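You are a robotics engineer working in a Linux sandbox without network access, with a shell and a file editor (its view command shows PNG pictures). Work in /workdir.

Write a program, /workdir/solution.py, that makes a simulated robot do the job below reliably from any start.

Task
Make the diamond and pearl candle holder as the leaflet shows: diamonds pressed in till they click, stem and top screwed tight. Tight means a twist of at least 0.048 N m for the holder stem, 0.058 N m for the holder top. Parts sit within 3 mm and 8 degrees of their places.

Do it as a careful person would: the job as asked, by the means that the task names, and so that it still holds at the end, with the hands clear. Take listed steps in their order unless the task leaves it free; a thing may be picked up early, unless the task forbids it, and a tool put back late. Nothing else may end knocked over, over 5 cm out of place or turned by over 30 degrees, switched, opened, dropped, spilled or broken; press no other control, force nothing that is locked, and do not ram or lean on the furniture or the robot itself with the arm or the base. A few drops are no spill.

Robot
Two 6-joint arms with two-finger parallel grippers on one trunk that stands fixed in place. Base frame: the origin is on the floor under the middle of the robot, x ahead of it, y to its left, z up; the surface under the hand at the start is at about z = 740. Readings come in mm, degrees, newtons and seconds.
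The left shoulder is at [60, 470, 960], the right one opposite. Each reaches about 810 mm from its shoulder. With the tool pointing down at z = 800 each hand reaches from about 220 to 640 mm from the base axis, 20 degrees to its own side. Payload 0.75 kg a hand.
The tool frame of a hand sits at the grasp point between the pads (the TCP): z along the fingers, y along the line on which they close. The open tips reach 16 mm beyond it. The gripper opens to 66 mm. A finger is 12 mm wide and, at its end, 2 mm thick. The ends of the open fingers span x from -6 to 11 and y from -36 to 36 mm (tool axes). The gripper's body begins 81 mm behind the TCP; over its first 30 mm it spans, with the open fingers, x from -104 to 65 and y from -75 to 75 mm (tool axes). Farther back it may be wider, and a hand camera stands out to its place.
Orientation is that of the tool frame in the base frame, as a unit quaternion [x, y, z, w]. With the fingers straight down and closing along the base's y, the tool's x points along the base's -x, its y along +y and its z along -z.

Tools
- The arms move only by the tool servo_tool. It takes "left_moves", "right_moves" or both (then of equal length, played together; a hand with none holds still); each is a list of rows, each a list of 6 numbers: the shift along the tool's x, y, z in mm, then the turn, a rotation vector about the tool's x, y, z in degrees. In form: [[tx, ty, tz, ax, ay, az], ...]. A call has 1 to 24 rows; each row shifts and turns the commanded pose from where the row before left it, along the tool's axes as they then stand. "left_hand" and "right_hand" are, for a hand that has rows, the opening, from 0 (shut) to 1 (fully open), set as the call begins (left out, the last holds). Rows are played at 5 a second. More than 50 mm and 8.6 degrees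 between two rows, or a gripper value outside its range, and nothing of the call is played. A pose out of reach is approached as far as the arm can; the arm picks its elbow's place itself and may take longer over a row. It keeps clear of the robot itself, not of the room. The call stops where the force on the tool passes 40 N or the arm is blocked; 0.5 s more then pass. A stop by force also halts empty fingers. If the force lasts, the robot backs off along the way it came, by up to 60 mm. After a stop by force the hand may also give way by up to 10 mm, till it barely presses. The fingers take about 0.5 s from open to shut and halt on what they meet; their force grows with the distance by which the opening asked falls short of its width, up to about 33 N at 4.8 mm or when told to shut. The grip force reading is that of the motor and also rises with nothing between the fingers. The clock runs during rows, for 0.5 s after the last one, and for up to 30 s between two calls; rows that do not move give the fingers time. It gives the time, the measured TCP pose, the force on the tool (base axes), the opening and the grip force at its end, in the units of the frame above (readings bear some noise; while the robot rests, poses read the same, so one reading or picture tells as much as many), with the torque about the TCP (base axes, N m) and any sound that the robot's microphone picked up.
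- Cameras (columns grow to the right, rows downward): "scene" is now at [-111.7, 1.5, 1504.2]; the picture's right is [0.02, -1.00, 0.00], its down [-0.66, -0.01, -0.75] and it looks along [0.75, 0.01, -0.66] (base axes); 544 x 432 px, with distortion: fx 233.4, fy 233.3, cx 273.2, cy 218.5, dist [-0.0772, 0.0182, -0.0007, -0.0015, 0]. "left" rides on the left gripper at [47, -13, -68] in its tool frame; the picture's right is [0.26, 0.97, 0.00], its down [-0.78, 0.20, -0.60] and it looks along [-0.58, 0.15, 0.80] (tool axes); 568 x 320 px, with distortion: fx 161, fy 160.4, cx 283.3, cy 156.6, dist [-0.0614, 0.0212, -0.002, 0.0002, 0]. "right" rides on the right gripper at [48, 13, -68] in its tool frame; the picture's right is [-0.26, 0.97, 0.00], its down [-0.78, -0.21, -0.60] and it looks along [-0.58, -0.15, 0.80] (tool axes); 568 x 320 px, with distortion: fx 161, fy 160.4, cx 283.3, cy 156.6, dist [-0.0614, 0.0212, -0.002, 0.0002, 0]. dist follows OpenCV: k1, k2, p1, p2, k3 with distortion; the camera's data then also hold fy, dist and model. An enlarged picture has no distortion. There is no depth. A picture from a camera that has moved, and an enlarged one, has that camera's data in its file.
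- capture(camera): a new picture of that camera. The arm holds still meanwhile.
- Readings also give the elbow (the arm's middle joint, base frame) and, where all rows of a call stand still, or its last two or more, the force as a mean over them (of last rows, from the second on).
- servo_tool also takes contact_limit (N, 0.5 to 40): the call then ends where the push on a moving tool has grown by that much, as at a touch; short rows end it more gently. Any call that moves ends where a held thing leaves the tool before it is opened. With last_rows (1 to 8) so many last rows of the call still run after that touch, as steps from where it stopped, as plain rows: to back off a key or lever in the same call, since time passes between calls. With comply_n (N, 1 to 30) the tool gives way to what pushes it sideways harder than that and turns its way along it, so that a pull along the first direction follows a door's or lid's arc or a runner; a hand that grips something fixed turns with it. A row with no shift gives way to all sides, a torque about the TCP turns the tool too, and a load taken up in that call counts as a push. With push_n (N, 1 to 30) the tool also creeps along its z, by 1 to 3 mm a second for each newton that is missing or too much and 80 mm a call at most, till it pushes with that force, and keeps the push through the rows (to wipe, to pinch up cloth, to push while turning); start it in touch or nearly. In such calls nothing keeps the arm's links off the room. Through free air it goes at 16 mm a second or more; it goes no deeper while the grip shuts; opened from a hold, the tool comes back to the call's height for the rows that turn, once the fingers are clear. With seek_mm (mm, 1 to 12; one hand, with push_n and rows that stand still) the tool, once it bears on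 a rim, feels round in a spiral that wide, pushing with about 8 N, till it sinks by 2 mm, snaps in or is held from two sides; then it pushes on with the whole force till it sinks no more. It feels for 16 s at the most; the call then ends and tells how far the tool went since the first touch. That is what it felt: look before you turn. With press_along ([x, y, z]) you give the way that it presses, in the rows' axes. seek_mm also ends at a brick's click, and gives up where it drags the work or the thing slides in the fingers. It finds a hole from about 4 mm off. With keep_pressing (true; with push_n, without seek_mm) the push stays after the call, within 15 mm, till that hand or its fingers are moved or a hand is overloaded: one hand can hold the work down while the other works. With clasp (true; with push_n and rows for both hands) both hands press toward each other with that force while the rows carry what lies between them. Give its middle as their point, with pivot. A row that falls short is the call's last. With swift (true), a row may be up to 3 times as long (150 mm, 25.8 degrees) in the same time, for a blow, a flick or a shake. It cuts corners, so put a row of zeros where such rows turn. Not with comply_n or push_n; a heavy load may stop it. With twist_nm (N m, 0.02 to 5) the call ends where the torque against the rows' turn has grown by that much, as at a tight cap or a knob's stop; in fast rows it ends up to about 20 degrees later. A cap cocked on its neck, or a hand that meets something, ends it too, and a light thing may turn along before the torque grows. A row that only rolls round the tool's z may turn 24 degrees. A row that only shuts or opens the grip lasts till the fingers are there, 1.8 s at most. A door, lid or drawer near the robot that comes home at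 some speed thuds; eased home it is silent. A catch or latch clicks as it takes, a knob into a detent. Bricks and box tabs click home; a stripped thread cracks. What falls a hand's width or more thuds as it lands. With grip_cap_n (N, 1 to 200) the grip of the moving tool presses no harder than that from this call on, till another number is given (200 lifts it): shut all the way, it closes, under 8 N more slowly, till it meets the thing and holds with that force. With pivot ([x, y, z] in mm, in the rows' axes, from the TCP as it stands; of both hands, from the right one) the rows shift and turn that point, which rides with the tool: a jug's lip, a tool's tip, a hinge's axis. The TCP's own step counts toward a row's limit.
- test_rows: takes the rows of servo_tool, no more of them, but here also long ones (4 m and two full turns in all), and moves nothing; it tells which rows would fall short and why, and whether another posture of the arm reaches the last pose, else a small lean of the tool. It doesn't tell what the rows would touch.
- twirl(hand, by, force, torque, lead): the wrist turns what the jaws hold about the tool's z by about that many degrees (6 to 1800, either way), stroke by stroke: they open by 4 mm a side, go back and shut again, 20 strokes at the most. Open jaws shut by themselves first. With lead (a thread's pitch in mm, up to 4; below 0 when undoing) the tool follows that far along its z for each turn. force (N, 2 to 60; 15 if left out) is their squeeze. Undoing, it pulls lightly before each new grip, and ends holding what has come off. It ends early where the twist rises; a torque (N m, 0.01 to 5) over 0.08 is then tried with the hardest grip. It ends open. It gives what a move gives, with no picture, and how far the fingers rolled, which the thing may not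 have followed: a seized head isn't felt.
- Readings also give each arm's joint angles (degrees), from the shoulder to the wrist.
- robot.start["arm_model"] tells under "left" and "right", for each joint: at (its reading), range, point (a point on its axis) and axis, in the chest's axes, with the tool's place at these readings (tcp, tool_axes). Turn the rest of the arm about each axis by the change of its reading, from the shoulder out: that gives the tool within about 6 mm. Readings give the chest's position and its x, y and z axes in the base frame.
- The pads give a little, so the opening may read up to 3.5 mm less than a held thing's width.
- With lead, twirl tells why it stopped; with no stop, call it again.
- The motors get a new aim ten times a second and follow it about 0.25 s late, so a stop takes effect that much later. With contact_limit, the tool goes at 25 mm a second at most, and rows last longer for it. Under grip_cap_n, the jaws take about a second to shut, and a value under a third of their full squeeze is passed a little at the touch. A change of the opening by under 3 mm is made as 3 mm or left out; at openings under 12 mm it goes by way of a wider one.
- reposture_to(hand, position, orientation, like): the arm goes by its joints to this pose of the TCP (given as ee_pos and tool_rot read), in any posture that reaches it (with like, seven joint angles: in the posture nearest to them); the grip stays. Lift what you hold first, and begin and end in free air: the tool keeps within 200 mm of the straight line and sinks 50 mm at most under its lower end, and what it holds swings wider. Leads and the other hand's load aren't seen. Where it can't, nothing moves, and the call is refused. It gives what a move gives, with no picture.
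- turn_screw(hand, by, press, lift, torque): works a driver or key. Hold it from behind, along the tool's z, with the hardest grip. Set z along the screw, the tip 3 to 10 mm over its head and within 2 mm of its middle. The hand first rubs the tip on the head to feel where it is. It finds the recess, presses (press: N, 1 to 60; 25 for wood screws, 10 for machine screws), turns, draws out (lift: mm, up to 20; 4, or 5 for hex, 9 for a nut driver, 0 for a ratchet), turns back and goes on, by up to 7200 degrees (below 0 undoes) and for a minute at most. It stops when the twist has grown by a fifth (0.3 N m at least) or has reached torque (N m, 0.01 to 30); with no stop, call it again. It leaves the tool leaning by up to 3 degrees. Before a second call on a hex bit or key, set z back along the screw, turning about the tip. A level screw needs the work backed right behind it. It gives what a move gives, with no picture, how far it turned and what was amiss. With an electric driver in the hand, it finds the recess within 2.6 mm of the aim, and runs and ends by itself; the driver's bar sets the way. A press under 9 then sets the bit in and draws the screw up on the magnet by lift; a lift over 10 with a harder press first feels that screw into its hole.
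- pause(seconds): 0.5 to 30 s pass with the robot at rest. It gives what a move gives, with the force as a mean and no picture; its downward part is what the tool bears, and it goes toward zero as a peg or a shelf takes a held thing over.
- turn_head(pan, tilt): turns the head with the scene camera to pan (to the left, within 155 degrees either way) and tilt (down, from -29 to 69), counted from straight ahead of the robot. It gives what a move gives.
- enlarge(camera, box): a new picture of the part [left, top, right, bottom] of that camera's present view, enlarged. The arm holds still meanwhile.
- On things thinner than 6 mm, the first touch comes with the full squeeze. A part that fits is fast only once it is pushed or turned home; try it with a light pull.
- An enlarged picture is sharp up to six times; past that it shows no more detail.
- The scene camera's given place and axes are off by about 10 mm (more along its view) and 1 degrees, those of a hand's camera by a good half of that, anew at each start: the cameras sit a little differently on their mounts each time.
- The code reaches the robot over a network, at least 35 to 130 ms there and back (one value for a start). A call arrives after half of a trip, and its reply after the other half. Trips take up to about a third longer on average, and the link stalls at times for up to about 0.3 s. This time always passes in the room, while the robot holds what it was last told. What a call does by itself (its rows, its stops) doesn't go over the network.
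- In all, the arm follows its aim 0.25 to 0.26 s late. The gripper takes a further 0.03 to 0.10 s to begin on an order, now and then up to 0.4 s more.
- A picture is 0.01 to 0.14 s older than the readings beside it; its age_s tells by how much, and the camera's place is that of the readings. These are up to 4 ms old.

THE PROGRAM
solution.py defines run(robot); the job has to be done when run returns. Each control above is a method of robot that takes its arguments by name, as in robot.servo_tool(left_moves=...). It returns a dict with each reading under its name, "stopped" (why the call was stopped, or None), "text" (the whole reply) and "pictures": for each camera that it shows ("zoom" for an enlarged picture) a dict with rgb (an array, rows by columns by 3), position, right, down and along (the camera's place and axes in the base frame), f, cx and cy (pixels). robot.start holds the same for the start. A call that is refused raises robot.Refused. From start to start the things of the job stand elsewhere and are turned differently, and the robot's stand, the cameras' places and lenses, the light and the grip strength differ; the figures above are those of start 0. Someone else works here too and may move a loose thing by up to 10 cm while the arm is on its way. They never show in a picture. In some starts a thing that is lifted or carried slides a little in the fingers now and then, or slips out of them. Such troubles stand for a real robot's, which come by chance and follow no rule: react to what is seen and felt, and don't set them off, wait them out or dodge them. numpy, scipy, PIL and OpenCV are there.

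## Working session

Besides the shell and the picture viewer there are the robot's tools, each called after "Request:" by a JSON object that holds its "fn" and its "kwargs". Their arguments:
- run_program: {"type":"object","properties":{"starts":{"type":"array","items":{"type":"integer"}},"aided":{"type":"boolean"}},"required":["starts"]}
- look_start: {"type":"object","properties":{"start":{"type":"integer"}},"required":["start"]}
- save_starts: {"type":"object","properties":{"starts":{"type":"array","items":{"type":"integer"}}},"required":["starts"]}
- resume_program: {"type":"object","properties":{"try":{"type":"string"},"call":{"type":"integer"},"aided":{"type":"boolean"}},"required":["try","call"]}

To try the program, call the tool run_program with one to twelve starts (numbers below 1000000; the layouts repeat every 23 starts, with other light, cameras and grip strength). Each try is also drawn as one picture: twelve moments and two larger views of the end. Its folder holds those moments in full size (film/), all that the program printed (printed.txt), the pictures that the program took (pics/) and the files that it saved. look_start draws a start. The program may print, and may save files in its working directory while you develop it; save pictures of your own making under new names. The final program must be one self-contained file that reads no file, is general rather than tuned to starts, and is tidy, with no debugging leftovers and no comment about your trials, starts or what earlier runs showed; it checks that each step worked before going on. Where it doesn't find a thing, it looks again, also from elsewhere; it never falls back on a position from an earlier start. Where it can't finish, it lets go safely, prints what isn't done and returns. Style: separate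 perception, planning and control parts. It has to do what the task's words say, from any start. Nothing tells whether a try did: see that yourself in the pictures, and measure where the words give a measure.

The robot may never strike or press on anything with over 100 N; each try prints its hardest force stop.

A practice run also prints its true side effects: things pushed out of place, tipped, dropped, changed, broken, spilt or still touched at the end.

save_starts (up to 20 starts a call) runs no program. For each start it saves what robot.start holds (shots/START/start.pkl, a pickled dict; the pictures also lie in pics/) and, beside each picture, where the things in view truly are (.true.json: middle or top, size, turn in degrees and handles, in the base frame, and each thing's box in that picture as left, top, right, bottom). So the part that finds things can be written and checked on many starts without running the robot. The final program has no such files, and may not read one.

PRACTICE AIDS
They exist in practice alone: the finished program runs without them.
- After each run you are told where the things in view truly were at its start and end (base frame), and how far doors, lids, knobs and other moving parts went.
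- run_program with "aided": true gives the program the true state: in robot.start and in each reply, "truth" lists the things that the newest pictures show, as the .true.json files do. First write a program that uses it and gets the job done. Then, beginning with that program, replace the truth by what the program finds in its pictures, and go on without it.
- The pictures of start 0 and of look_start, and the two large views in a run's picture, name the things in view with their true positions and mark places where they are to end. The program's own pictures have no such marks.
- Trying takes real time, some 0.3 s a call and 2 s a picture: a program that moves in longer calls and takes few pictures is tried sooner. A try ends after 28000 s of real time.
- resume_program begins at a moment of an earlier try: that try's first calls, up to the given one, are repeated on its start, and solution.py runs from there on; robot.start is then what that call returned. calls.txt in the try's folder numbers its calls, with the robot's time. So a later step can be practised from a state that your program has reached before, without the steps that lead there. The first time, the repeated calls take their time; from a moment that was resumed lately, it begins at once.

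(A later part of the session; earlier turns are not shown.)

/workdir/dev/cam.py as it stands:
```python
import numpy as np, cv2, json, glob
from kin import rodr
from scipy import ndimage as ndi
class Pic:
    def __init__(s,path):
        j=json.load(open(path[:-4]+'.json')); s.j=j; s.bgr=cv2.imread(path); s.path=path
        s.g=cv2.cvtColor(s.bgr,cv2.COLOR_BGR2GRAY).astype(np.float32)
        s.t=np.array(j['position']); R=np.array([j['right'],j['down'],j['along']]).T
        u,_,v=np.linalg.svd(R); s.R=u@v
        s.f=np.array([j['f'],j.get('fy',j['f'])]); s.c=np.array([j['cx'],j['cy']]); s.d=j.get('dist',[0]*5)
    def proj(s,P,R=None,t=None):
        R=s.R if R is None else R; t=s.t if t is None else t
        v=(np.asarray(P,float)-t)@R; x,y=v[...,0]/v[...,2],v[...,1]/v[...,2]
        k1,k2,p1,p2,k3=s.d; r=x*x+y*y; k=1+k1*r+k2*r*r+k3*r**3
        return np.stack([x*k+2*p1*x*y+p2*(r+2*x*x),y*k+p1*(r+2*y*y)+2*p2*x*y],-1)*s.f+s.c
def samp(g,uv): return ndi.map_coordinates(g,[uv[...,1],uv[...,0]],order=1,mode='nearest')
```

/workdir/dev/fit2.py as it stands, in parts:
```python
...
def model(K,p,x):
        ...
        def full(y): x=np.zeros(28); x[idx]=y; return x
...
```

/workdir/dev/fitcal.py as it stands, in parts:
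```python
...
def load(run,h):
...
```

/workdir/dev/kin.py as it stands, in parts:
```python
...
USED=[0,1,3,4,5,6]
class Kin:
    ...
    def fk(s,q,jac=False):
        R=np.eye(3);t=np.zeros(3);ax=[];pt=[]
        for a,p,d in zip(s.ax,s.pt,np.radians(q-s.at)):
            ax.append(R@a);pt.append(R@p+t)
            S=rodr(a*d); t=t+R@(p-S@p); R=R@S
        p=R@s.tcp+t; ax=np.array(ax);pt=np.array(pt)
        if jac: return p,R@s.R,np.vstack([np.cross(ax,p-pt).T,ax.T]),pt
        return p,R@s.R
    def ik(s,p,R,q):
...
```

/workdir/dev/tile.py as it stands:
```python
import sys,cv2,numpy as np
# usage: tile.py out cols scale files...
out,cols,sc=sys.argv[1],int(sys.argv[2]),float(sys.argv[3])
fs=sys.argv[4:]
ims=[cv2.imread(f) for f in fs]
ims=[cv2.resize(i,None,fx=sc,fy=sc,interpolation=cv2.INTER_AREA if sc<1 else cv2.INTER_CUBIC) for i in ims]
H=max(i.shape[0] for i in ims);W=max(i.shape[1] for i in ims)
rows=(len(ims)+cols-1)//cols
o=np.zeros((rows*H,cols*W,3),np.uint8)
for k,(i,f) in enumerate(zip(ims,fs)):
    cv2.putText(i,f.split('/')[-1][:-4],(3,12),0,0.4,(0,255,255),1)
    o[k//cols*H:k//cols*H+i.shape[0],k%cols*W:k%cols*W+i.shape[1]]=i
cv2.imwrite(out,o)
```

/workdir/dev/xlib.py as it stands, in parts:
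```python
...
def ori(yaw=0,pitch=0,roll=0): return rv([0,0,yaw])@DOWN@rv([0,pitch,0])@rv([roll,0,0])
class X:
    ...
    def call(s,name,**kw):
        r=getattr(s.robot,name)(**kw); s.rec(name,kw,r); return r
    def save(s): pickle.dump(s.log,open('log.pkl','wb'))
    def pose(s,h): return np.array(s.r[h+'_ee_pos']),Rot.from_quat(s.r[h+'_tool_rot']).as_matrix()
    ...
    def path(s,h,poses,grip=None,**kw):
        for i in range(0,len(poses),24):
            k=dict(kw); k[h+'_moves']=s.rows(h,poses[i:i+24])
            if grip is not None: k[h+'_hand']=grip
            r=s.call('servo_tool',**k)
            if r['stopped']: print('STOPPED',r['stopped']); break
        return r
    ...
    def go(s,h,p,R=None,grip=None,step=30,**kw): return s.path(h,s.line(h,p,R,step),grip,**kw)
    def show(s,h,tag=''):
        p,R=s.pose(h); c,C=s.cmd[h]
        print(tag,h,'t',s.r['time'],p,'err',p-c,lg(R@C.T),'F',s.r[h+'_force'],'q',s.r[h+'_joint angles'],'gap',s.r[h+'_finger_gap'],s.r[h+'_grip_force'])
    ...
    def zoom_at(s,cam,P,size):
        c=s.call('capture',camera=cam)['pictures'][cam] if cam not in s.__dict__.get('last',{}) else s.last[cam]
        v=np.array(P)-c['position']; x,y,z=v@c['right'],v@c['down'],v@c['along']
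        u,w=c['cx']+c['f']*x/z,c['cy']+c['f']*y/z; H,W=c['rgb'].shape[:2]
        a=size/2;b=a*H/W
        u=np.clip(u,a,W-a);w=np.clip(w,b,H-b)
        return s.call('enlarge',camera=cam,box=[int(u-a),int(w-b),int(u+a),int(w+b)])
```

```bash
cd /workdir; cat > dev/mk.sh <<'E'
#!/bin/bash
cat /workdir/dev/kin.py /workdir/dev/xlib.py "$1" > /workdir/solution.py
E
cat > dev/e3.py <<'E'
def run(robot):
    x=X(robot); h='left'; K=Kin(robot.start['arm_model'][h])
    x.go('right',[300,-480,950],ori())
    p=np.array([330,60,830.]); R=ori(-20)
    r=x.call('reposture_to',hand=h,position=list(p),orientation=list(Rot.from_matrix(R).as_quat())); x.cmd[h]=(p,R); x.show(h)
    x.call('pause',seconds=1); x.show(h)
    q0=K.ik(p,R,np.array(x.r[h+'_joint angles'])[USED])
    seq=np.r_[np.arange(1,7),np.arange(5,-7,-1),np.arange(-5,1)]*.25
    for a in seq:
        x.path(h,[K.fk(q0+a*np.array([1,1,-1,1,1,1]))]*2)
    for a in seq:
        x.path(h,[K.fk(q0+a*np.array([-1,1,1,1,-1,-1]))]*2)
    for g in(1,.5,.3,0):
        x.path(h,[(p,R)]*5,grip=g); x.show(h,'grip')
        x.call('capture',camera=h); x.call('enlarge',camera=h,box=[200,70,380,171])
    x.go(h,[330,60,900],ori(0),grip=.5)
    A=ori(90,-55)
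    x.go('right',[330,-70,890],A); x.show('right')
    x.call('capture',camera='right'); x.zoom_at('right',[330,60,930],200)
    x.go(h,[330,60,900],ori(90)); x.call('capture',camera='right'); x.zoom_at('right',[330,60,930],200)
    x.go(h,[330,60,900],ori(-90)); x.call('capture',camera='right'); x.zoom_at('right',[330,60,930],200)
    x.save()
E
dev/mk.sh dev/e3.py; python3 -c "
exec(open('dev/xlib.py').read()); print(ori(90,-55)[:,2], ori(0,30)[:,2])"
```

```text
[ 0.    0.82 -0.57] [-0.5   0.   -0.87]
```

Request:
{"fn": "run_program", "kwargs": {"starts": [2]}}

```text
start 2: the program ran to its end; ended at 75 s after 76 calls; force stops 0; side effects: none; picture: runs/006_start2/film.png
truly, at the start (base frame, mm): holder foot middle [556.0, -10.0, 749.0], turned 133.0 degrees; large white pearl middle [495.0, -126.0, 751.0], turned 15.0 degrees; large pink pearl middle [600.0, -304.0, 762.0], turned 150.0 degrees; large white pearl middle [443.0, -329.0, 762.0], turned -2.0 degrees; pearl band middle [531.0, -312.0, 759.0], turned 88.0 degrees; votive candle middle [510.0, -379.0, 767.0], turned -112.0 degrees; large diamond middle [518.0, 331.0, 750.0], turned 153.0 degrees; large diamond middle [465.0, 170.0, 761.0], turned -90.0 degrees; large diamond middle [465.0, 118.0, 761.0], turned -90.0 degrees; large diamond middle [533.0, 278.0, 750.0], turned -50.0 degrees; large diamond middle [382.0, 137.0, 750.0], turned 90.0 degrees; large diamond middle [515.0, 118.0, 761.0], turned -90.0 degrees; holder stem middle [575.0, 170.0, 793.0], turned -90.0 degrees; holder top middle [593.0, -195.0, 776.0], turned -90.0 degrees; pearl stand middle [535.0, -250.0, 750.0], turned -90.0 degrees; diamond stand middle [520.0, 170.0, 747.0], turned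 -90.0 degrees
truly, at the end (base frame, mm): holder foot middle [556.0, -10.0, 749.0], turned 133.0 degrees; large white pearl middle [495.0, -126.0, 751.0], turned 15.0 degrees; large pink pearl middle [600.0, -304.0, 762.0], turned 150.0 degrees; large white pearl middle [443.0, -329.0, 762.0], turned -2.0 degrees; pearl band middle [531.0, -312.0, 759.0], turned 88.0 degrees; votive candle middle [510.0, -379.0, 767.0], turned -112.0 degrees; large diamond middle [518.0, 331.0, 750.0], turned 153.0 degrees; large diamond middle [465.0, 170.0, 761.0], turned -90.0 degrees; large diamond middle [465.0, 118.0, 761.0], turned -90.0 degrees; large diamond middle [533.0, 278.0, 750.0], turned -50.0 degrees; large diamond middle [382.0, 137.0, 750.0], turned 90.0 degrees; large diamond middle [515.0, 118.0, 761.0], turned -90.0 degrees; holder stem middle [575.0, 170.0, 793.0], turned -90.0 degrees; holder top middle [593.0, -195.0, 776.0], turned -90.0 degrees; diamond stand middle [520.0, 170.0, 747.0], turned -90.0 degrees; pearl stand middle [535.0, -250.0, 750.0], turned -90.0 degrees
 left t 4.6 [326.1  64.9 824.2] err [-3.9  4.9 -5.8] [1.17 0.72 0.19] F [-4.6, 6.8, 1.3] q [56.7, 36.3, 0.0, 82.1, 0.1, 63.0, 36.8] gap 66.1 0.1
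 left t 6.2 [326.9  64.5 823.9] err [-3.1  4.5 -6.1] [1.06 0.74 0.19] F [-5.0, 5.7, 2.6] q [56.7, 36.4, 0.0, 82.0, 0.0, 62.9, 36.8] gap 66.1 0.1
grip left t 55.0 [328.6  60.9 825.8] err [-1.4  0.9 -4.2] [ 0.74  0.22 -0.04] F [-0.6, 1.2, 2.2] q [56.8, 36.6, 0.0, 81.2, -0.2, 63.0, 36.8] gap 66.1 0.0
grip left t 56.9 [328.3  61.4 825.3] err [-1.7  1.4 -4.7] [ 0.87  0.31 -0.15] F [-0.7, 1.8, 1.1] q [56.8, 36.6, 0.0, 81.3, -0.2, 63.0, 36.8] gap 33.1 0.0
grip left t 58.8 [328.2  61.8 823.8] err [-1.8  1.8 -6.2] [ 0.72  0.11 -0.04] F [0.9, -2.8, 1.5] q [56.8, 36.6, 0.0, 81.6, -0.2, 62.5, 36.8] gap 20.1 0.1
grip left t 61.0 [327.6  62.4 823.4] err [-2.4  2.4 -6.6] [ 0.8   0.56 -0.15] F [-0.7, 0.7, 2.1] q [56.8, 36.6, 0.0, 81.6, 0.0, 62.8, 36.6] gap 0.0 26.4
 right t 65.7 [328.2 -73.  891. ] err [-1.8 -3.   1. ] [-0.46 -0.03 -0.29] F [-5.1, -3.7, 2.2] q [41.2, 18.3, 0.0, 118.7, 90.0, 37.6, -123.2] gap 66.1 0.0
```

```bash
cd /workdir; d=$(ls -d runs/* | tail -1); python3 dev/tile.py /tmp/m.png 3 1 $(ls $d/pics/*.png | grep -v 000_ | grep -v scene); cat > /tmp/s.py <<E
import sys; sys.path.insert(0,'/workdir/dev')
from kin import *; import pickle
np.set_printoptions(precision=2,suppress=True,linewidth=200)
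L=pickle.load(open('$d/log.pkl','rb')); h='left'
K=Kin(L[0][2]['arm_model'][h]); k=[i for i,l in enumerate(L) if l[0]=='pause'][0]; q00=None
for n,kw,r,c in L[k:k+49]:
    q0=np.array(r[h+'_joint angles'])[USED]
    q=K.ik(np.array(r[h+'_ee_pos']),Rot.from_quat(r[h+'_tool_rot']).as_matrix(),q0)
    qc=K.ik(*c[h],q0); p,R,J,pt=K.fk(q,True)
    if q00 is None: q00=qc
    print((qc-q00)[:3],q-q00,r[h+'_force'])
E
python3 /tmp/s.py
```

```text
[0. 0. 0.] [-0.    0.41  0.58  0.04  0.31  0.17] [-5.0, 5.7, 2.6]
[ 0.25  0.25 -0.25] [ 0.08  0.55  0.55 -0.04  0.28  0.29] [-3.6, 5.8, 1.5]
[ 0.5  0.5 -0.5] [0.18 0.76 0.47 0.51 0.13 0.25] [-5.7, 8.2, 1.4]
[ 0.75  0.75 -0.75] [0.54 0.82 0.44 0.51 0.1  0.27] [-4.0, 7.9, 1.5]
[ 1.  1. -1.] [ 0.94  1.36 -0.2   0.56  0.85  1.09] [-4.2, 7.6, 1.5]
[ 1.25  1.25 -1.25] [ 1.04  1.41 -0.19  1.11  0.76  1.07] [-4.7, 7.3, 0.3]
[ 1.5  1.5 -1.5] [ 1.3   1.82 -0.73  1.24  1.46  1.15] [-5.8, 8.3, 0.5]
[ 1.25  1.25 -1.25] [ 1.3   1.85 -0.84  1.24  1.53  1.16] [-2.4, 3.2, 0.8]
[ 1.  1. -1.] [ 1.24  1.86 -0.82  0.96  1.43  1.22] [-0.7, 1.7, 1.5]
[ 0.75  0.75 -0.75] [ 0.89  1.82 -0.56  1.02  0.81  0.83] [2.4, -3.9, -0.5]
[ 0.5  0.5 -0.5] [ 0.61  1.84 -0.52  0.64  0.76  0.73] [3.1, -4.5, -1.4]
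[ 0.25  0.25 -0.25] [ 0.29  1.81  0.14  0.26 -0.02  0.36] [5.6, -8.9, -2.5]
[ 0. -0.  0.] [ 0.07  1.77  0.18 -0.02  0.08  0.15] [4.9, -7.2, -3.1]
[-0.25 -0.25  0.25] [-0.03  1.87  0.05 -0.11  0.2   0.21] [3.7, -5.9, -4.2]
[-0.5 -0.5  0.5] [-0.37  1.68  0.35 -0.14 -0.24 -0.59] [6.4, -9.9, -3.3]
[-0.75 -0.75  0.75] [-0.65  1.35  0.75 -0.9  -0.62 -0.61] [6.4, -9.2, -3.8]
[-1. -1.  1.] [-0.95  1.02  1.04 -0.91 -0.91 -0.91] [6.1, -9.0, -3.6]
[-1.25 -1.25  1.25] [-1.21  0.92  1.06 -0.82 -0.92 -1.21] [6.0, -9.2, -3.6]
[-1.5 -1.5  1.5] [-1.35  0.21  1.9  -1.3  -1.62 -1.58] [6.1, -8.9, -2.9]
[-1.25 -1.25  1.25] [-1.34  0.19  1.87 -1.3  -1.41 -1.58] [0.5, -0.7, -3.4]
[-1. -1.  1.] [-1.07  0.22  1.78 -1.38 -1.26 -0.8 ] [-1.6, 2.3, -2.1]
[-0.75 -0.75  0.75] [-0.89  0.22  1.57 -1.   -0.89 -0.81] [-2.2, 3.4, -1.1]
[-0.5 -0.5  0.5] [-0.76  0.21  1.6  -0.63 -0.9  -0.85] [-3.1, 4.0, -1.2]
[-0.25 -0.25  0.25] [-0.39  0.18  1.34 -0.62 -0.62 -0.13] [-4.2, 6.9, 0.2]
[ 0.  0. -0.] [-0.18  0.32  0.73 -0.15 -0.07 -0.03] [-5.2, 8.3, 0.6]
[-0.25  0.25  0.25] [-0.21  0.41  0.78  0.02 -0.38 -0.15] [-2.3, 1.8, 2.7]
[-0.5  0.5  0.5] [-0.38  0.91  0.62  0.3  -0.32 -0.45] [-1.3, -0.2, 2.9]
[-0.75  0.75  0.75] [-0.51  1.06  0.84  0.49 -0.53 -0.67] [0.3, -1.4, 3.2]
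[-1.  1.  1.] [-0.74  1.38  0.93  0.58 -0.86 -0.61] [-0.1, -0.8, 2.9]
[-1.25  1.25  1.25] [-0.95  1.73  1.02  0.86 -0.9  -0.84] [0.4, -1.1, 3.0]
[-1.5  1.5  1.5] [-1.48  2.06  1.35  1.49 -1.3  -1.69] [-0.2, 1.1, 3.2]
[-1.25  1.25  1.25] [-1.53  2.04  1.34  1.49 -1.11 -1.74] [-1.7, 1.7, 0.7]
[-1.  1.  1.] [-1.31  2.16  1.19  1.32 -0.92 -1.43] [2.4, -4.0, -0.9]
[-0.75  0.75  0.75] [-0.94  2.12  1.22  0.88 -0.68 -0.71] [1.9, -2.6, -1.0]
[-0.5  0.5  0.5] [-0.57  2.16  1.1   0.52 -0.59 -0.63] [0.7, -1.2, -4.3]
[-0.25  0.25  0.25] [-0.41  2.11  0.87  0.44 -0.23 -0.44] [2.5, -3.7, -3.8]
[-0.  0. -0.] [-0.36  2.05  0.41  0.53  0.2  -0.31] [0.6, 0.4, -5.0]
[ 0.25 -0.25 -0.25] [ 0.16  1.76  0.35 -0.28  0.33  0.36] [0.6, -0.8, -4.7]
[ 0.5 -0.5 -0.5] [ 0.34  1.53 -0.07 -0.28  0.81  0.3 ] [3.8, -4.8, -4.5]
[ 0.75 -0.75 -0.75] [ 0.55  1.19  0.07 -0.47  0.54  0.6 ] [1.8, -1.7, -4.3]
[ 1. -1. -1.] [ 0.93  1.18 -0.44 -1.1   1.    0.7 ] [-0.8, -1.0, -6.0]
[ 1.25 -1.25 -1.25] [ 0.98  1.14 -1.22 -1.09  1.83  0.84] [0.9, -0.9, -5.2]
[ 1.5 -1.5 -1.5] [ 1.27  0.49 -1.04 -1.31  1.34  1.24] [2.3, -2.4, -4.3]
[ 1.25 -1.25 -1.25] [ 1.31  0.42 -0.87 -1.42  1.    1.33] [3.6, -5.1, -3.7]
[ 1. -1. -1.] [ 1.19  0.39 -0.85 -1.06  0.98  1.04] [3.9, -5.5, -1.8]
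[ 0.75 -0.75 -0.75] [ 0.96  0.35 -0.29 -1.07  0.47  0.83] [4.0, -5.6, -0.7]
[ 0.5 -0.5 -0.5] [ 0.74  0.51 -0.4  -0.79  0.49  0.82] [0.8, -0.6, -0.1]
[ 0.25 -0.25 -0.25] [ 0.4   0.47 -0.27 -0.34  0.45  0.16] [0.3, -1.0, 2.0]
[ 0.  0. -0.] [ 0.18  0.6  -0.26 -0.25  0.4   0.26] [-0.2, 1.0, 1.6]
```

View /tmp/m.png

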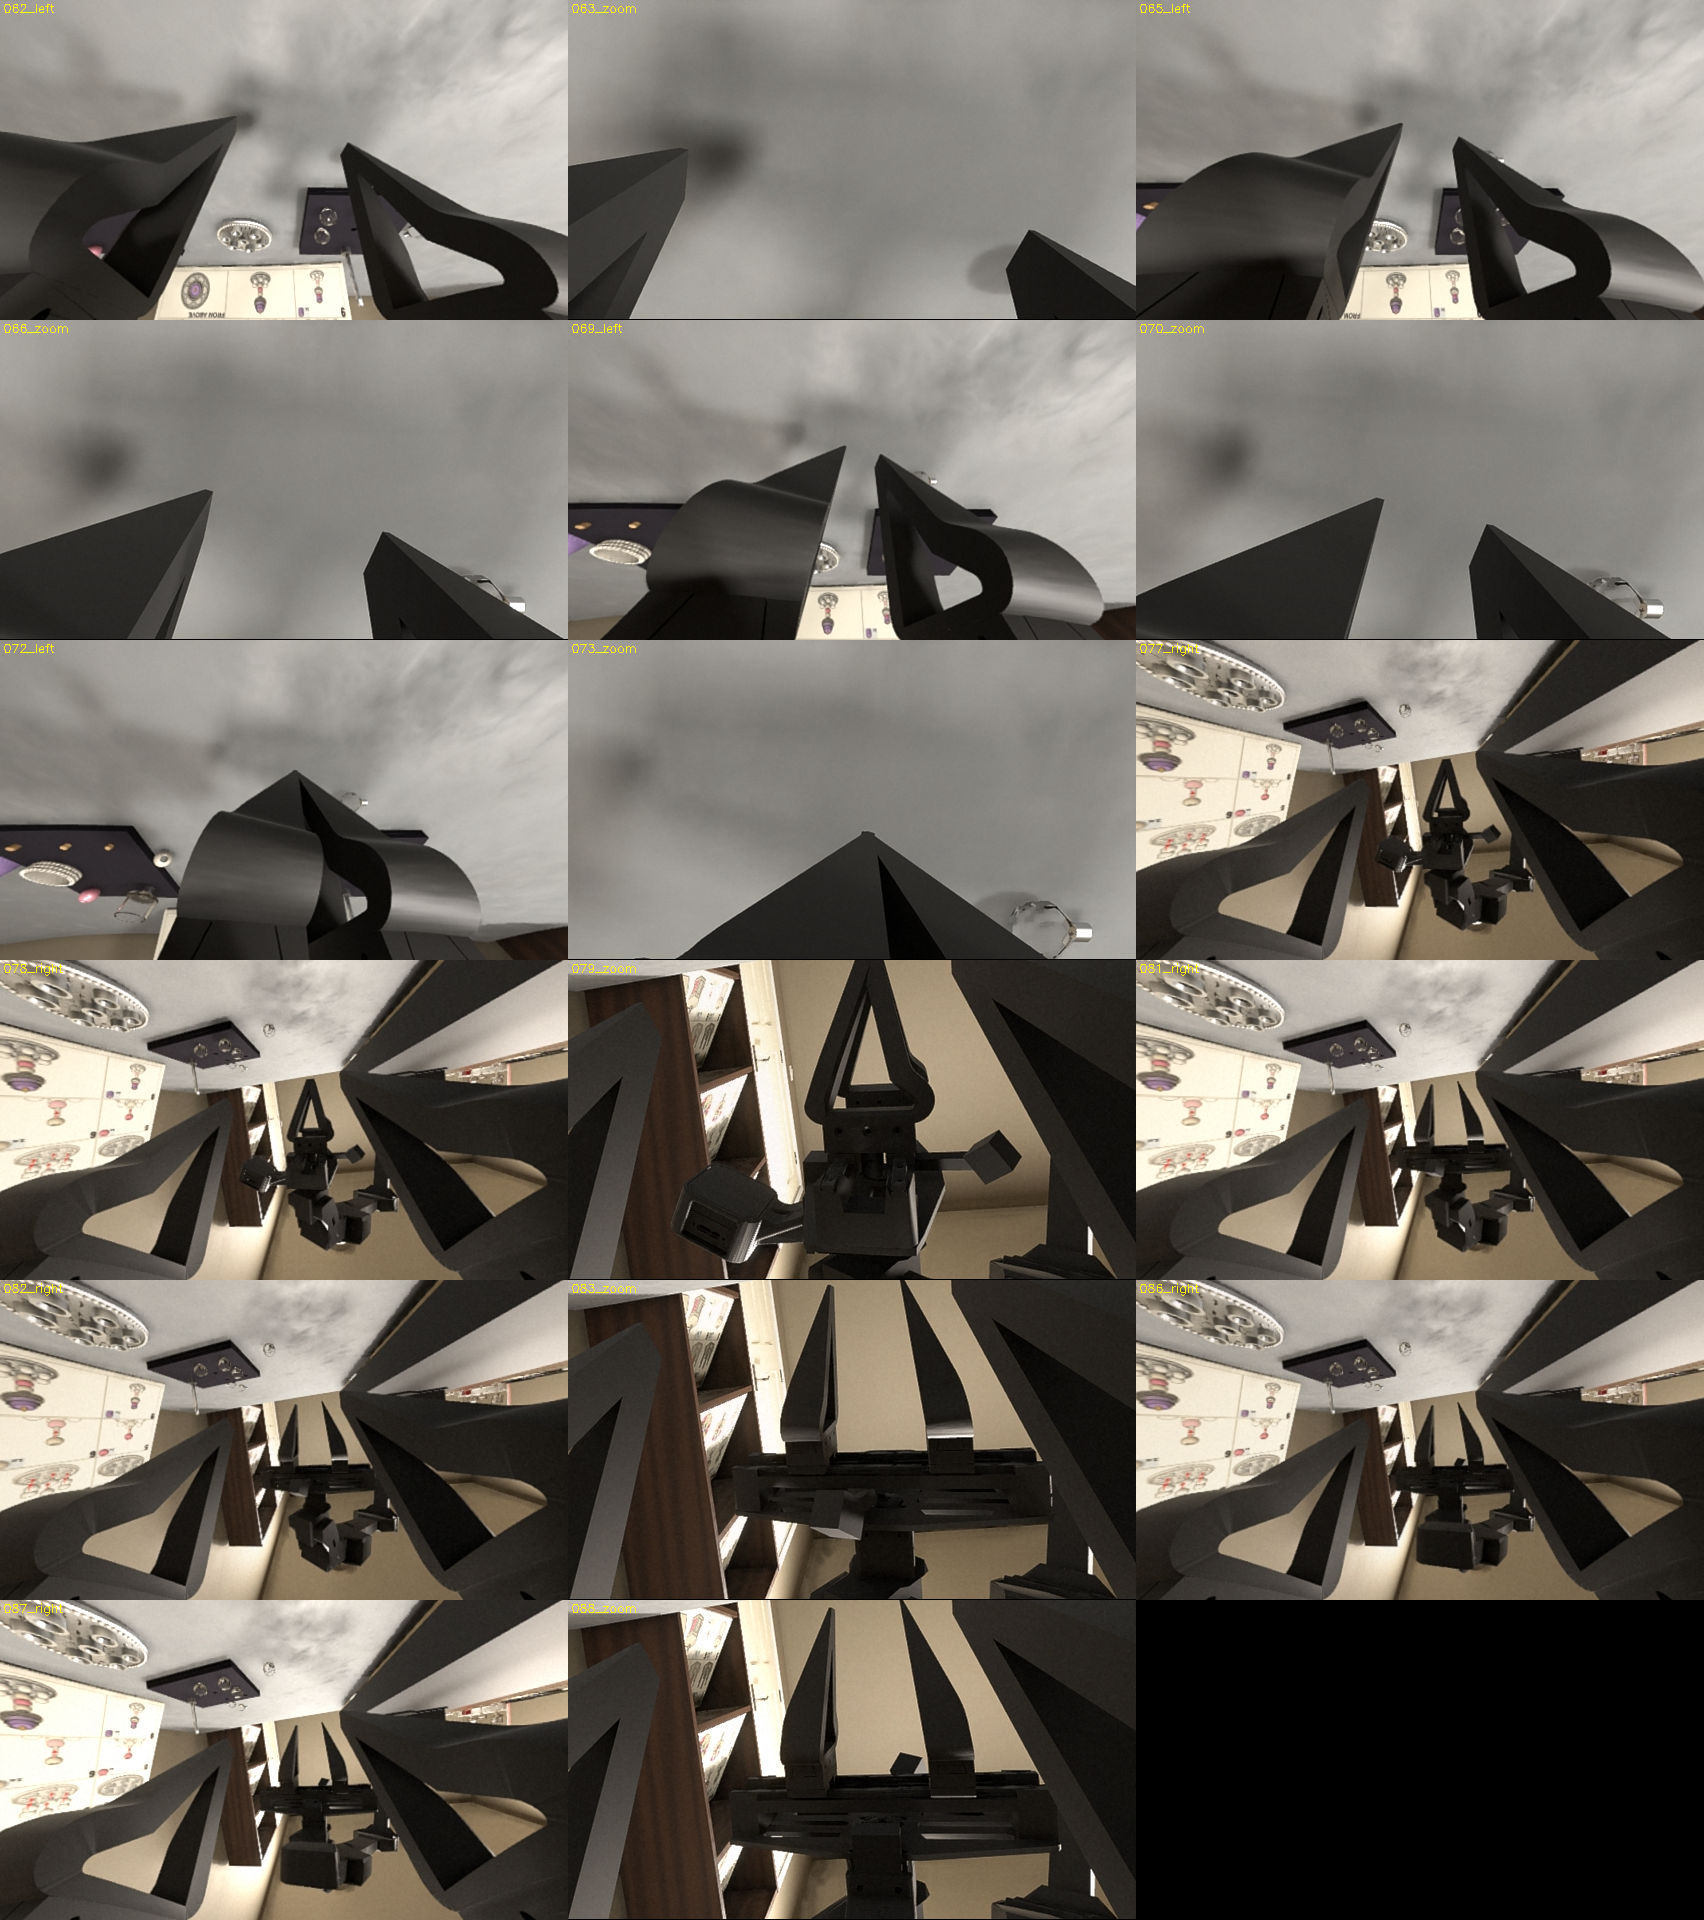

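```bash
cd /workdir
cat > dev/e4.py <<'E'
def run(robot):
    x=X(robot); h='left'; K=Kin(robot.start['arm_model'][h]); out=open('o.txt','w')
    def P(*a): print(*a,file=out)
    x.go('right',[300,-480,950],ori())
    p=np.array([330,30,800.]); R=ori(-20)
    r=x.call('reposture_to',hand=h,position=list(p),orientation=list(Rot.from_matrix(R).as_quat())); x.cmd[h]=(p,R)
    up=np.array([0,0,1.])
    for nm,n,still,kw in(('2rows',2,0,{}),('8rows',8,0,{}),('2rows+5still',2,5,{}),('20rows',20,0,{}),('contact',4,0,dict(contact_limit=20))):
        E=[]
        for i in range(8):
            x.path(h,[(p+up*25+[5,5,0],R)]*2)
            x.path(h,[(p+up*25*(1-k/n),R) for k in range(1,n+1)]+[(p,R)]*still,**kw); E.append(x.pose(h)[0]-p)
        P(nm,np.mean(E,0),np.std(E,0))
    P('still calls')
    for i in range(8):
        x.path(h,[(p,R)]*3); P(x.pose(h)[0]-p,x.r['left_joint angles'],x.r['left_mean force'])
    P('pauses')
    for i in range(4):
        x.call('pause',seconds=2); P(x.pose(h)[0]-p)
    P('slow steps')
    for i in range(20):
        x.path(h,[(p-up*i,R)]); P(i,x.pose(h)[0]-p+up*i,x.r['left_joint angles'],x.r['left_force'])
    P('touch table')
    for lim in(3,6):
        r=x.call('reposture_to',hand=h,position=list(p),orientation=list(Rot.from_matrix(R).as_quat())); x.cmd[h]=(p,R)
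        x.go(h,p-up*20,grip=0.2)
        r=x.go(h,p-up*60,step=4,contact_limit=lim); P(r['text'][:330],r['stopped'])
        r=x.call('pause',seconds=1); P(x.pose(h)[0],r['left_mean force'] if 'left_mean force' in r else r['left_force'])
        for k in range(4):
            r=x.call('servo_tool',left_moves=[[0,0,-5,0,0,0]]); P(x.pose(h)[0],r['left_force'])
    r=x.call('reposture_to',hand=h,position=list(p-up*30),orientation=list(Rot.from_matrix(R).as_quat())); P(x.pose(h)[0])
    r=x.call('servo_tool',left_moves=[[0,0,0,0,0,0]]*15,push_n=10); P(r['text'])
    r=x.call('pause',seconds=1); P(x.pose(h)[0],r['left_force'])
    for k in range(5):
        r=x.call('servo_tool',left_moves=[[0,0,-5,0,0,0]]); P(x.pose(h)[0],r['left_force'])
    x.save()
E
dev/mk.sh dev/e4.py
```

```text
(no output)
```

Request:
{"fn": "run_program", "kwargs": {"starts": [2]}}

```text
start 2: the program ran to its end; ended at 197 s after 138 calls; force stops 0; side effects: none; picture: runs/007_start2/film.png
truly, at the start (base frame, mm): holder foot middle [556.0, -10.0, 749.0], turned 133.0 degrees; large white pearl middle [495.0, -126.0, 751.0], turned 15.0 degrees; large pink pearl middle [600.0, -304.0, 762.0], turned 150.0 degrees; large white pearl middle [443.0, -329.0, 762.0], turned -2.0 degrees; pearl band middle [531.0, -312.0, 759.0], turned 88.0 degrees; votive candle middle [510.0, -379.0, 767.0], turned -112.0 degrees; large diamond middle [518.0, 331.0, 750.0], turned 153.0 degrees; large diamond middle [465.0, 170.0, 761.0], turned -90.0 degrees; large diamond middle [465.0, 118.0, 761.0], turned -90.0 degrees; large diamond middle [533.0, 278.0, 750.0], turned -50.0 degrees; large diamond middle [382.0, 137.0, 750.0], turned 90.0 degrees; large diamond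 middle [515.0, 118.0, 761.0], turned -90.0 degrees; holder stem middle [575.0, 170.0, 793.0], turned -90.0 degrees; holder top middle [593.0, -195.0, 776.0], turned -90.0 degrees; pearl stand middle [535.0, -250.0, 750.0], turned -90.0 degrees; diamond stand middle [520.0, 170.0, 747.0], turned -90.0 degrees
truly, at the end (base frame, mm): holder foot middle [556.0, -10.0, 749.0], turned 133.0 degrees; large white pearl middle [495.0, -126.0, 751.0], turned 15.0 degrees; large pink pearl middle [600.0, -304.0, 762.0], turned 150.0 degrees; large white pearl middle [443.0, -329.0, 762.0], turned -2.0 degrees; pearl band middle [531.0, -312.0, 759.0], turned 88.0 degrees; votive candle middle [510.0, -379.0, 767.0], turned -112.0 degrees; large diamond middle [518.0, 331.0, 750.0], turned 153.0 degrees; large diamond middle [465.0, 170.0, 761.0], turned -90.0 degrees; large diamond middle [465.0, 118.0, 761.0], turned -90.0 degrees; large diamond middle [533.0, 278.0, 750.0], turned -50.0 degrees; large diamond middle [382.0, 137.0, 750.0], turned 90.0 degrees; holder stem middle [575.0, 170.0, 793.0], turned -90.0 degrees; holder top middle [593.0, -195.0, 776.0], turned -90.0 degrees; diamond stand middle [520.0, 170.0, 747.0], turned -90.0 degrees; pearl stand middle [535.0, -250.0, 750.0], turned -90.0 degrees
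STOPPED stopped in row 7 (left hand): the force on the tool changed by as much as was asked; the commanded pose now lies on the row's line, as far along as the tool got
STOPPED stopped in row 7 (left hand): the force on the tool changed by as much as was asked; the commanded pose now lies on the row's line, as far along as the tool got
```

```bash
cd /workdir; d=$(ls -d runs/* | tail -1); cat $d/o.txt | grep -v "^right\|chest\|elbow\|head" | cut -c1-260
```

```text
2rows [-0.5   4.1  -5.04] [0.77 0.8  1.08]
8rows [-0.25  3.17 -2.72] [0.4  0.38 1.05]
2rows+5still [-0.95  3.41 -2.58] [0.68 0.39 0.66]
20rows [-0.25  2.25  2.64] [0.47 0.35 2.1 ]
contact [0.28 3.14 6.45] [0.52 0.48 0.78]
still calls
[0.  3.7 6.4] [58.2, 42.8, 0.0, 73.6, 0.0, 64.5, 38.3] [0.3, 0.24, 2.64]
[-0.1  3.8  6.1] [58.3, 42.8, 0.0, 73.7, 0.0, 64.5, 38.3] [0.31, -0.21, 2.61]
[-0.2  3.8  5.9] [58.3, 42.8, 0.0, 73.7, 0.0, 64.4, 38.3] [0.2, 0.24, 2.32]
[-0.2  4.   5.8] [58.3, 42.8, 0.0, 73.7, 0.0, 64.4, 38.3] [0.11, 0.02, 2.29]
[-0.3  4.1  5.6] [58.3, 42.9, 0.0, 73.7, 0.0, 64.4, 38.3] [-0.07, 0.1, 2.23]
[-0.4  4.1  5.4] [58.3, 42.9, 0.0, 73.7, 0.0, 64.4, 38.3] [0.23, 0.34, 2.0]
[-0.6  4.2  5.3] [58.3, 42.9, 0.0, 73.7, 0.0, 64.4, 38.3] [0.0, 0.66, 1.79]
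[-0.7  4.2  5.1] [58.3, 42.9, 0.0, 73.8, 0.0, 64.4, 38.3] [-0.03, 0.82, 1.99]
pauses
[-0.7  4.4  4.5]
[-0.9  4.5  4.2]
[-1.   4.5  4. ]
[-1.1  4.7  3.5]
slow steps
0 [-1.1  4.7  3.5] [58.3, 43.0, 0.0, 73.8, 0.0, 64.3, 38.3] [-0.1, 1.4, 0.7]
1 [-1.1  4.7  4.4] [58.3, 43.0, 0.0, 73.8, 0.0, 64.3, 38.3] [0.2, -0.2, 1.7]
2 [-1.2  4.7  5.3] [58.3, 43.0, 0.0, 73.8, 0.0, 64.3, 38.3] [-1.2, 4.0, 2.5]
3 [-1.1  4.4  6. ] [58.3, 43.1, 0.0, 73.8, 0.0, 64.2, 38.3] [-2.5, 3.6, 2.8]
4 [-1.   3.8  6.6] [58.3, 43.1, 0.0, 73.8, 0.0, 64.0, 38.3] [-1.4, 2.4, 2.8]
5 [-0.8  3.8  6.5] [58.3, 43.2, 0.0, 73.8, 0.0, 64.0, 38.3] [-1.3, 3.5, 2.5]
6 [-0.9  3.8  6.7] [58.3, 43.3, 0.0, 73.8, 0.0, 63.8, 38.3] [-1.1, 3.3, 2.0]
7 [-0.7  3.6  6.7] [58.3, 43.5, 0.0, 73.8, 0.0, 63.7, 38.3] [-1.4, 2.5, 3.3]
8 [-0.8  3.5  6.6] [58.3, 43.5, 0.0, 73.8, 0.0, 63.7, 38.3] [-1.6, 3.0, 2.6]
9 [-0.8  3.5  6.5] [58.3, 43.7, 0.0, 73.8, 0.0, 63.5, 38.3] [-2.2, 3.1, 2.9]
10 [-0.7  3.4  6.7] [58.3, 43.8, 0.0, 73.8, 0.0, 63.4, 38.3] [-1.4, 1.5, 3.8]
11 [-0.9  3.4  6.6] [58.4, 43.9, 0.0, 73.8, 0.0, 63.3, 38.3] [-2.0, 2.0, 2.6]
12 [-0.6  2.9  7.2] [58.4, 43.9, 0.0, 73.9, 0.0, 63.0, 38.3] [1.3, -0.4, 2.0]
13 [-0.6  3.1  7.2] [58.4, 44.0, 0.0, 73.9, 0.0, 63.0, 38.3] [-1.1, 0.4, 3.0]
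14 [-0.6  2.9  6.7] [58.4, 44.2, 0.0, 73.9, 0.0, 62.8, 38.3] [0.7, 0.1, 3.0]
15 [-0.7  2.8  6.9] [58.4, 44.3, 0.0, 73.9, 0.0, 62.7, 38.3] [0.3, 0.6, 3.4]
16 [-0.8  3.   7. ] [58.4, 44.4, 0.0, 73.9, 0.0, 62.6, 38.3] [-0.1, 0.5, 3.1]
17 [-0.7  3.   6.3] [58.4, 44.6, 0.0, 73.9, 0.0, 62.5, 38.3] [-0.9, 2.6, 3.4]
18 [-1.1  3.2  5.5] [58.4, 44.7, 0.0, 73.9, 0.0, 62.5, 38.3] [-2.3, 4.7, 2.3]
19 [-1.   3.1  5.6] [58.4, 44.8, 0.0, 73.9, 0.0, 62.3, 38.3] [-1.8, 3.6, 3.2]
touch table
time: 174.4
left_ee_pos: [328.7, 33.4, 756.5]
left_tool_rot: [0.173, 0.985, 0.004, -0.004]
left_force: [1.6, -1.8, 1.2]
left_wrist_torque: [-0.1, -0.14, -0.06]
left_finger_gap: 12.9
left_grip_force: 0.1
left_joint angles: [58.4, 47.8, 0.0, 74.8, 0.0, 58.1, 38.5]
[328.2  34.8 756.4] [1.02, -1.08, -0.51]
[327.1  36.5 756.4] [0.7, -0.5, -2.6]
[326.2  38.1 756.7] [1.9, -4.1, -4.4]
[325.7  38.6 760.7] [2.9, -4.2, -5.8]
[325.8  38.8 765.5] [1.6, -2.2, -4.8]
time: 182.7
left_ee_pos: [328.7, 33.1, 756.4]
left_tool_rot: [0.171, 0.985, 0.006, -0.004]
left_force: [1.6, -3.7, 1.0]
left_wrist_torque: [-0.07, -0.1, 0.0]
left_finger_gap: 12.9
left_grip_force: 0.0
left_joint angles: [58.4, 47.9, 0.0, 74.5, -0.1, 58.4, 38.7]
[328.7  33.3 756.4] [4.67, -7.63, 1.13]
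[328.6  34.  756.5] [5.9, -9.4, -4.2]
[326.8  37.1 756.6] [4.7, -8.3, -5.4]
[327.  37. 762.] [4.5, -7.8, -6.2]
[326.4  37.7 765.7] [2.8, -4.2, -6.2]
[329.   33.1 765.7]
time: 191.8
left_ee_pos: [329.2, 32.8, 756.6]
left_tool_rot: [0.171, 0.985, 0.004, -0.003]
left_force: [-2.7, 4.0, 13.4]
left_mean force: [-2.29, 3.93, 11.43]
left_wrist_torque: [0.39, 0.12, 0.04]
left_finger_gap: 13.7
left_grip_force: 1.5
left_joint angles: [58.4, 47.8, 0.0, 74.8, 0.0, 58.0, 38.7]
left joints allow a turn about the tool's z of: [210.0, -130.0]
[329.2  32.8 756.5] [-2.3, 4.5, 13.6]
[329.2  32.9 756.5] [-0.8, 3.5, 8.0]
[329.2  33.3 756.6] [3.5, -4.1, -0.1]
[327.8  35.5 756.6] [0.4, -2.7, -2.8]
[326.8  37.1 756.7] [3.9, -6.5, -4.5]
[326.4  37.7 760.1] [3.5, -6.4, -4.9]
```

```bash
mkdir -p /workdir/src && cd /workdir && df -h . /tmp | cat
cat > src/10_geometry.py <<'E'
# ======================================================================================
# Geometry
# ======================================================================================

X, Y, Z = np.eye(3)


def unit(v):
    v = np.asarray(v, float)
    return v / np.maximum(np.linalg.norm(v, axis=-1, keepdims=True), 1e-12)


def rotation(vector):
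    """Rotation matrix of a rotation vector in degrees."""
    return cv2.Rodrigues(np.radians(np.asarray(vector, float)))[0]


def rotation_vector(matrix):
    """Rotation vector in degrees of a rotation matrix."""
    return Rotation.from_matrix(matrix).as_rotvec(degrees=True)


def angle_between(a, b):
    return math.degrees(math.acos(np.clip(unit(a) @ unit(b), -1, 1)))


def wrap(angle, period=360.0):
    return (angle + period / 2) % period - period / 2


def heading(azimuth, tilt=90.0):
    """Unit vector that leans from the vertical by `tilt` toward `azimuth`."""
    a, t = math.radians(azimuth), math.radians(tilt)
    return np.array([math.cos(a) * math.sin(t), math.sin(a) * math.sin(t), math.cos(t)])


def azimuth_of(v):
    return math.degrees(math.atan2(v[1], v[0]))


def pose(orientation=None, position=(0, 0, 0)):
    T = np.eye(4)
    if orientation is not None:
        T[:3, :3] = orientation
    T[:3, 3] = position
    return T


def inverse(T):
    return pose(T[:3, :3].T, -T[:3, :3].T @ T[:3, 3])


def transform(T, points):
    return np.asarray(points, float) @ T[:3, :3].T + T[:3, 3]


def shifted(T, shift):
    return pose(T[:3, :3], T[:3, 3] + shift)


def turn_onto(a, b):
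    """The shortest rotation that takes direction a to direction b."""
    axis = np.cross(a, b)
    if np.linalg.norm(axis) < 1e-9:
        axis = np.cross(a, X if abs(a[0]) < 0.9 else Y)
    return rotation(unit(axis) * angle_between(a, b))


def axis_pose(position, axis=Z):
    """Pose of a body of revolution."""
    return pose(turn_onto(Z, axis), position)


def flat_pose(x, y, yaw):
    """Pose of a thing whose origin lies on the table."""
    return pose(rotation([0, 0, yaw]), (x, y, TABLE))


def blend(A, B, share):
    turn = rotation_vector(A[:3, :3].T @ B[:3, :3])
    return pose(A[:3, :3] @ rotation(turn * share), A[:3, 3] + (B[:3, 3] - A[:3, 3]) * share)


def circle(radius, height=0.0, count=32, centre=(0.0, 0.0)):
    a = np.arange(count) * 2 * np.pi / count
    return np.c_[centre[0] + radius * np.cos(a), centre[1] + radius * np.sin(a), np.full(count, height)]


def lathe(profile, count=32, centre=(0.0, 0.0)):
    """Corner points of a convex body of revolution given as (radius, height) pairs."""
    return np.vstack([circle(r, h, count, centre) for r, h in profile])


def box(xs, ys, zs):
    return np.array([[x, y, z] for x in xs for y in ys for z in zs], float)


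class Kinematics:
    """A six-joint arm with a spherical wrist; joint angles in degrees."""

    JOINTS = [0, 1, 3, 4, 5, 6]

    def __init__(self, model, chest):
        point = np.array(model["point"])[self.JOINTS] + chest
        axis = np.array(model["axis"])[self.JOINTS]
        at = np.array(model["at"])[self.JOINTS]
        self.limits = np.array(model["range"])[self.JOINTS]
        self.shoulder = point[1]
        upper, fore = point[2] - point[1], point[4] - point[2]
        hand = np.array(model["tcp"]) + chest - point[4]
        self.upper, self.fore, self.hand = (float(np.linalg.norm(v)) for v in (upper, fore, hand))
        self.bend = angle_between(upper, Z) - at[1] if at[1] > 0 else at[2] - angle_between(upper, fore)
        self.signs = np.sign([axis[0] @ Z, 1, 1, axis[3] @ fore, 1, axis[5] @ hand])

    def chain(self, q):
        """Elbow, wrist and tool pose."""
        a = q * self.signs
        waist = rotation([0, 0, a[0]])
        elbow = self.shoulder + self.upper * heading(a[0], a[1] + self.bend)
        wrist = elbow + self.fore * heading(a[0], a[1] + a[2])
        R = waist @ rotation([0, a[1] + a[2], 0]) @ rotation([0, 0, a[3]])
        R = R @ rotation([0, a[4], 0]) @ rotation([0, 0, a[5]])
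        return elbow, wrist, pose(R, wrist + self.hand * R[:, 2])

    def forward(self, q):
        return self.chain(q)[2]

    def stretch(self, T):
        """Distance from the shoulder to the wrist."""
        return float(np.linalg.norm(T[:3, 3] - self.hand * T[:3, 2] - self.shoulder))

    def solve(self, T, near=None):
        """Joint angles for a tool pose, or None. Of the two wrist postures the one closer to `near`."""
        w = T[:3, 3] - self.hand * T[:3, 2] - self.shoulder
        d = float(np.linalg.norm(w))
        if not 150 < d < self.upper + self.fore - 0.5:
            return None
        at_shoulder = math.degrees(math.acos((d * d + self.upper**2 - self.fore**2) / (2 * d * self.upper)))
        at_wrist = math.degrees(math.acos((d * d + self.fore**2 - self.upper**2) / (2 * d * self.fore)))
        waist, slope = azimuth_of(w), math.degrees(math.acos(w[2] / d))
        lift, fore = slope - at_shoulder - self.bend, slope + at_wrist
        M = (rotation([0, 0, waist]) @ rotation([0, fore, 0])).T @ T[:3, :3]
        pitch = math.degrees(math.acos(np.clip(M[2, 2], -1, 1)))
        roll, spin = azimuth_of(M[:2, 2]), azimuth_of((-M[2, 0], M[2, 1]))
        options = [
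            np.array([waist, lift, fore - lift, wrap(roll + flip), sign * pitch, wrap(spin + flip)]) * self.signs
            for sign, flip in ((1, 0), (-1, 180))
        ]
        return min(options, key=lambda q: abs(q[3] - (0 if near is None else near[3])))

    def margin(self, q):
        """Degrees left to the nearest joint limit."""
        return float(np.minimum(q - self.limits[:, 0], self.limits[:, 1] - q).min())

    def loads(self, q):
        """Rough gravity torques on the joints, N m."""
        elbow, wrist, T = self.chain(q)
        out = heading(q[0] * self.signs[0])
        hand = 0.55 * wrist + 0.45 * T[:3, 3]
        masses = [(0.8, (self.shoulder + elbow) / 2), (0.9, (elbow + wrist) / 2), (0.9, hand)]
        moment = np.cross(hand - wrist, -Z) * 0.9
        fore = unit(wrist - elbow)
        pitch_axis = rotation(fore * q[3] * self.signs[3]) @ np.cross(Z, out)
        return 0.0098 * np.array([
            0,
            sum(m * (c - self.shoulder) @ out for m, c in masses),
            sum(m * (c - elbow) @ out for m, c in masses[1:]),
            moment @ fore * self.signs[3],
            moment @ pitch_axis,
            0,
        ])
E
sed -i 's/        self.bend = .*/        self.bend = at[2] - angle_between(upper, fore)/' src/10_geometry.py
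cat > src/00_head.py <<'E'
"""Assembles the diamond and pearl candle holder."""

import math
from dataclasses import dataclass, field

import cv2
import numpy as np
from scipy.spatial.transform import Rotation

TABLE = 740.0
E
cat > /tmp/t.py <<'E'
import pickle
exec(open('src/00_head.py').read()+open('src/10_geometry.py').read())
np.set_printoptions(precision=2,suppress=True,linewidth=200)
for s in (0,3,11,13):
  d=pickle.load(open(f'shots/{s}/start.pkl','rb'))
  for h in('left','right'):
    m=d['arm_model'][h]; K=Kinematics(m,[0,0,960]); q=np.array(m['at'])[K.JOINTS]; T=K.forward(q)
    p=d['pictures'][h]; Tt=pose(np.array(m['tool_axes']).T,np.array(m['tcp'])+[0,0,960]); C=inverse(Tt)@pose(np.array([p['right'],p['down'],p['along']]).T,p['position'])
    print(K.upper,K.fore,K.hand,K.bend,K.signs,T[:3,3]-d[h+'_ee_pos'],abs(K.solve(T)-q).max()<1e-6,K.loads(q),C[:3,3],rotation_vector(C[:3,:3]), d['chest position'])
E
python3 /tmp/t.py
```

```text
Filesystem      Size  Used Avail Use% Mounted on
/dev/vda        252G  1.5G   80G   2% /
/dev/vda        252G  1.5G   80G   2% /
305.87479464643707 300.0048499607965 199.72115561452176 11.214194637279405 [-1.  1.  1. -1.  1. -1.] [-0.09  0.11  0.13] True [ 0.    6.45  3.94 -0.   -0.01  0.  ] [ 47.   -11.94 -67.41] [-31.07 -23.95  72.45] [0.1, 0.1, 960.0]
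305.8196363872012 299.9223066062276 199.82001901711445 11.241487904902613 [1. 1. 1. 1. 1. 1.] [-0.09  0.02 -0.09] True [ 0.    6.78  3.94  0.   -0.01  0.  ] [ 46.82  11.72 -68.16] [-25.59 -33.35 100.77] [0.1, 0.1, 960.0]
305.8707897135651 299.99806666043696 199.72253252950708 11.226573495823715 [-1.  1.  1. -1.  1. -1.] [-0.05  0.15  0.1 ] True [ 0.    5.93  3.96  0.   -0.01  0.  ] [ 48.14 -12.48 -67.27] [-31.17 -23.96  72.44] [-0.0, -0.0, 959.9]
305.80936872502775 300.0314816815062 199.72596225829022 11.229623460728732 [1. 1. 1. 1. 1. 1.] [-0.05 -0.12 -0.02] True [ 0.    7.26  3.92  0.   -0.01  0.  ] [ 47.49  13.88 -68.45] [-25.71 -33.37 100.78] [-0.0, -0.0, 959.9]
305.9031382643858 299.96538133591355 199.72185659060958 11.21610842582318 [-1.  1.  1. -1.  1. -1.] [-0.35 -0.02  0.23] True [ 0.    5.34  3.96  0.   -0.01  0.  ] [ 46.97 -13.03 -67.28] [-31.26 -24.03  72.44] [-0.0, 0.2, 960.0]
305.872032065699 299.95394646511994 199.75973067663065 11.235067435066838 [1. 1. 1. 1. 1. 1.] [-0.16 -0.04  0.13] True [ 0.    3.32  3.94 -0.   -0.02  0.  ] [ 47.96  11.44 -68.34] [-25.83 -33.39 100.83] [-0.0, 0.2, 960.0]
305.840628432522 299.99636664466453 199.72345881242887 11.236987740364853 [-1.  1.  1. -1.  1. -1.] [-0.04 -0.2  -0.22] True [ 0.    5.93  3.86 -0.   -0.01  0.  ] [ 47.36 -11.5  -67.27] [-31.13 -23.97  72.38] [-0.2, -0.0, 960.1]
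305.84684075530345 299.98181611557726 199.78573522651703 11.22525427262913 [1. 1. 1. 1. 1. 1.] [-0.32 -0.2  -0.01] True [ 0.    5.47  3.82 -0.   -0.02  0.  ] [ 45.92  12.7  -68.41] [-25.66 -33.38 100.73] [-0.2, -0.0, 960.1]
```

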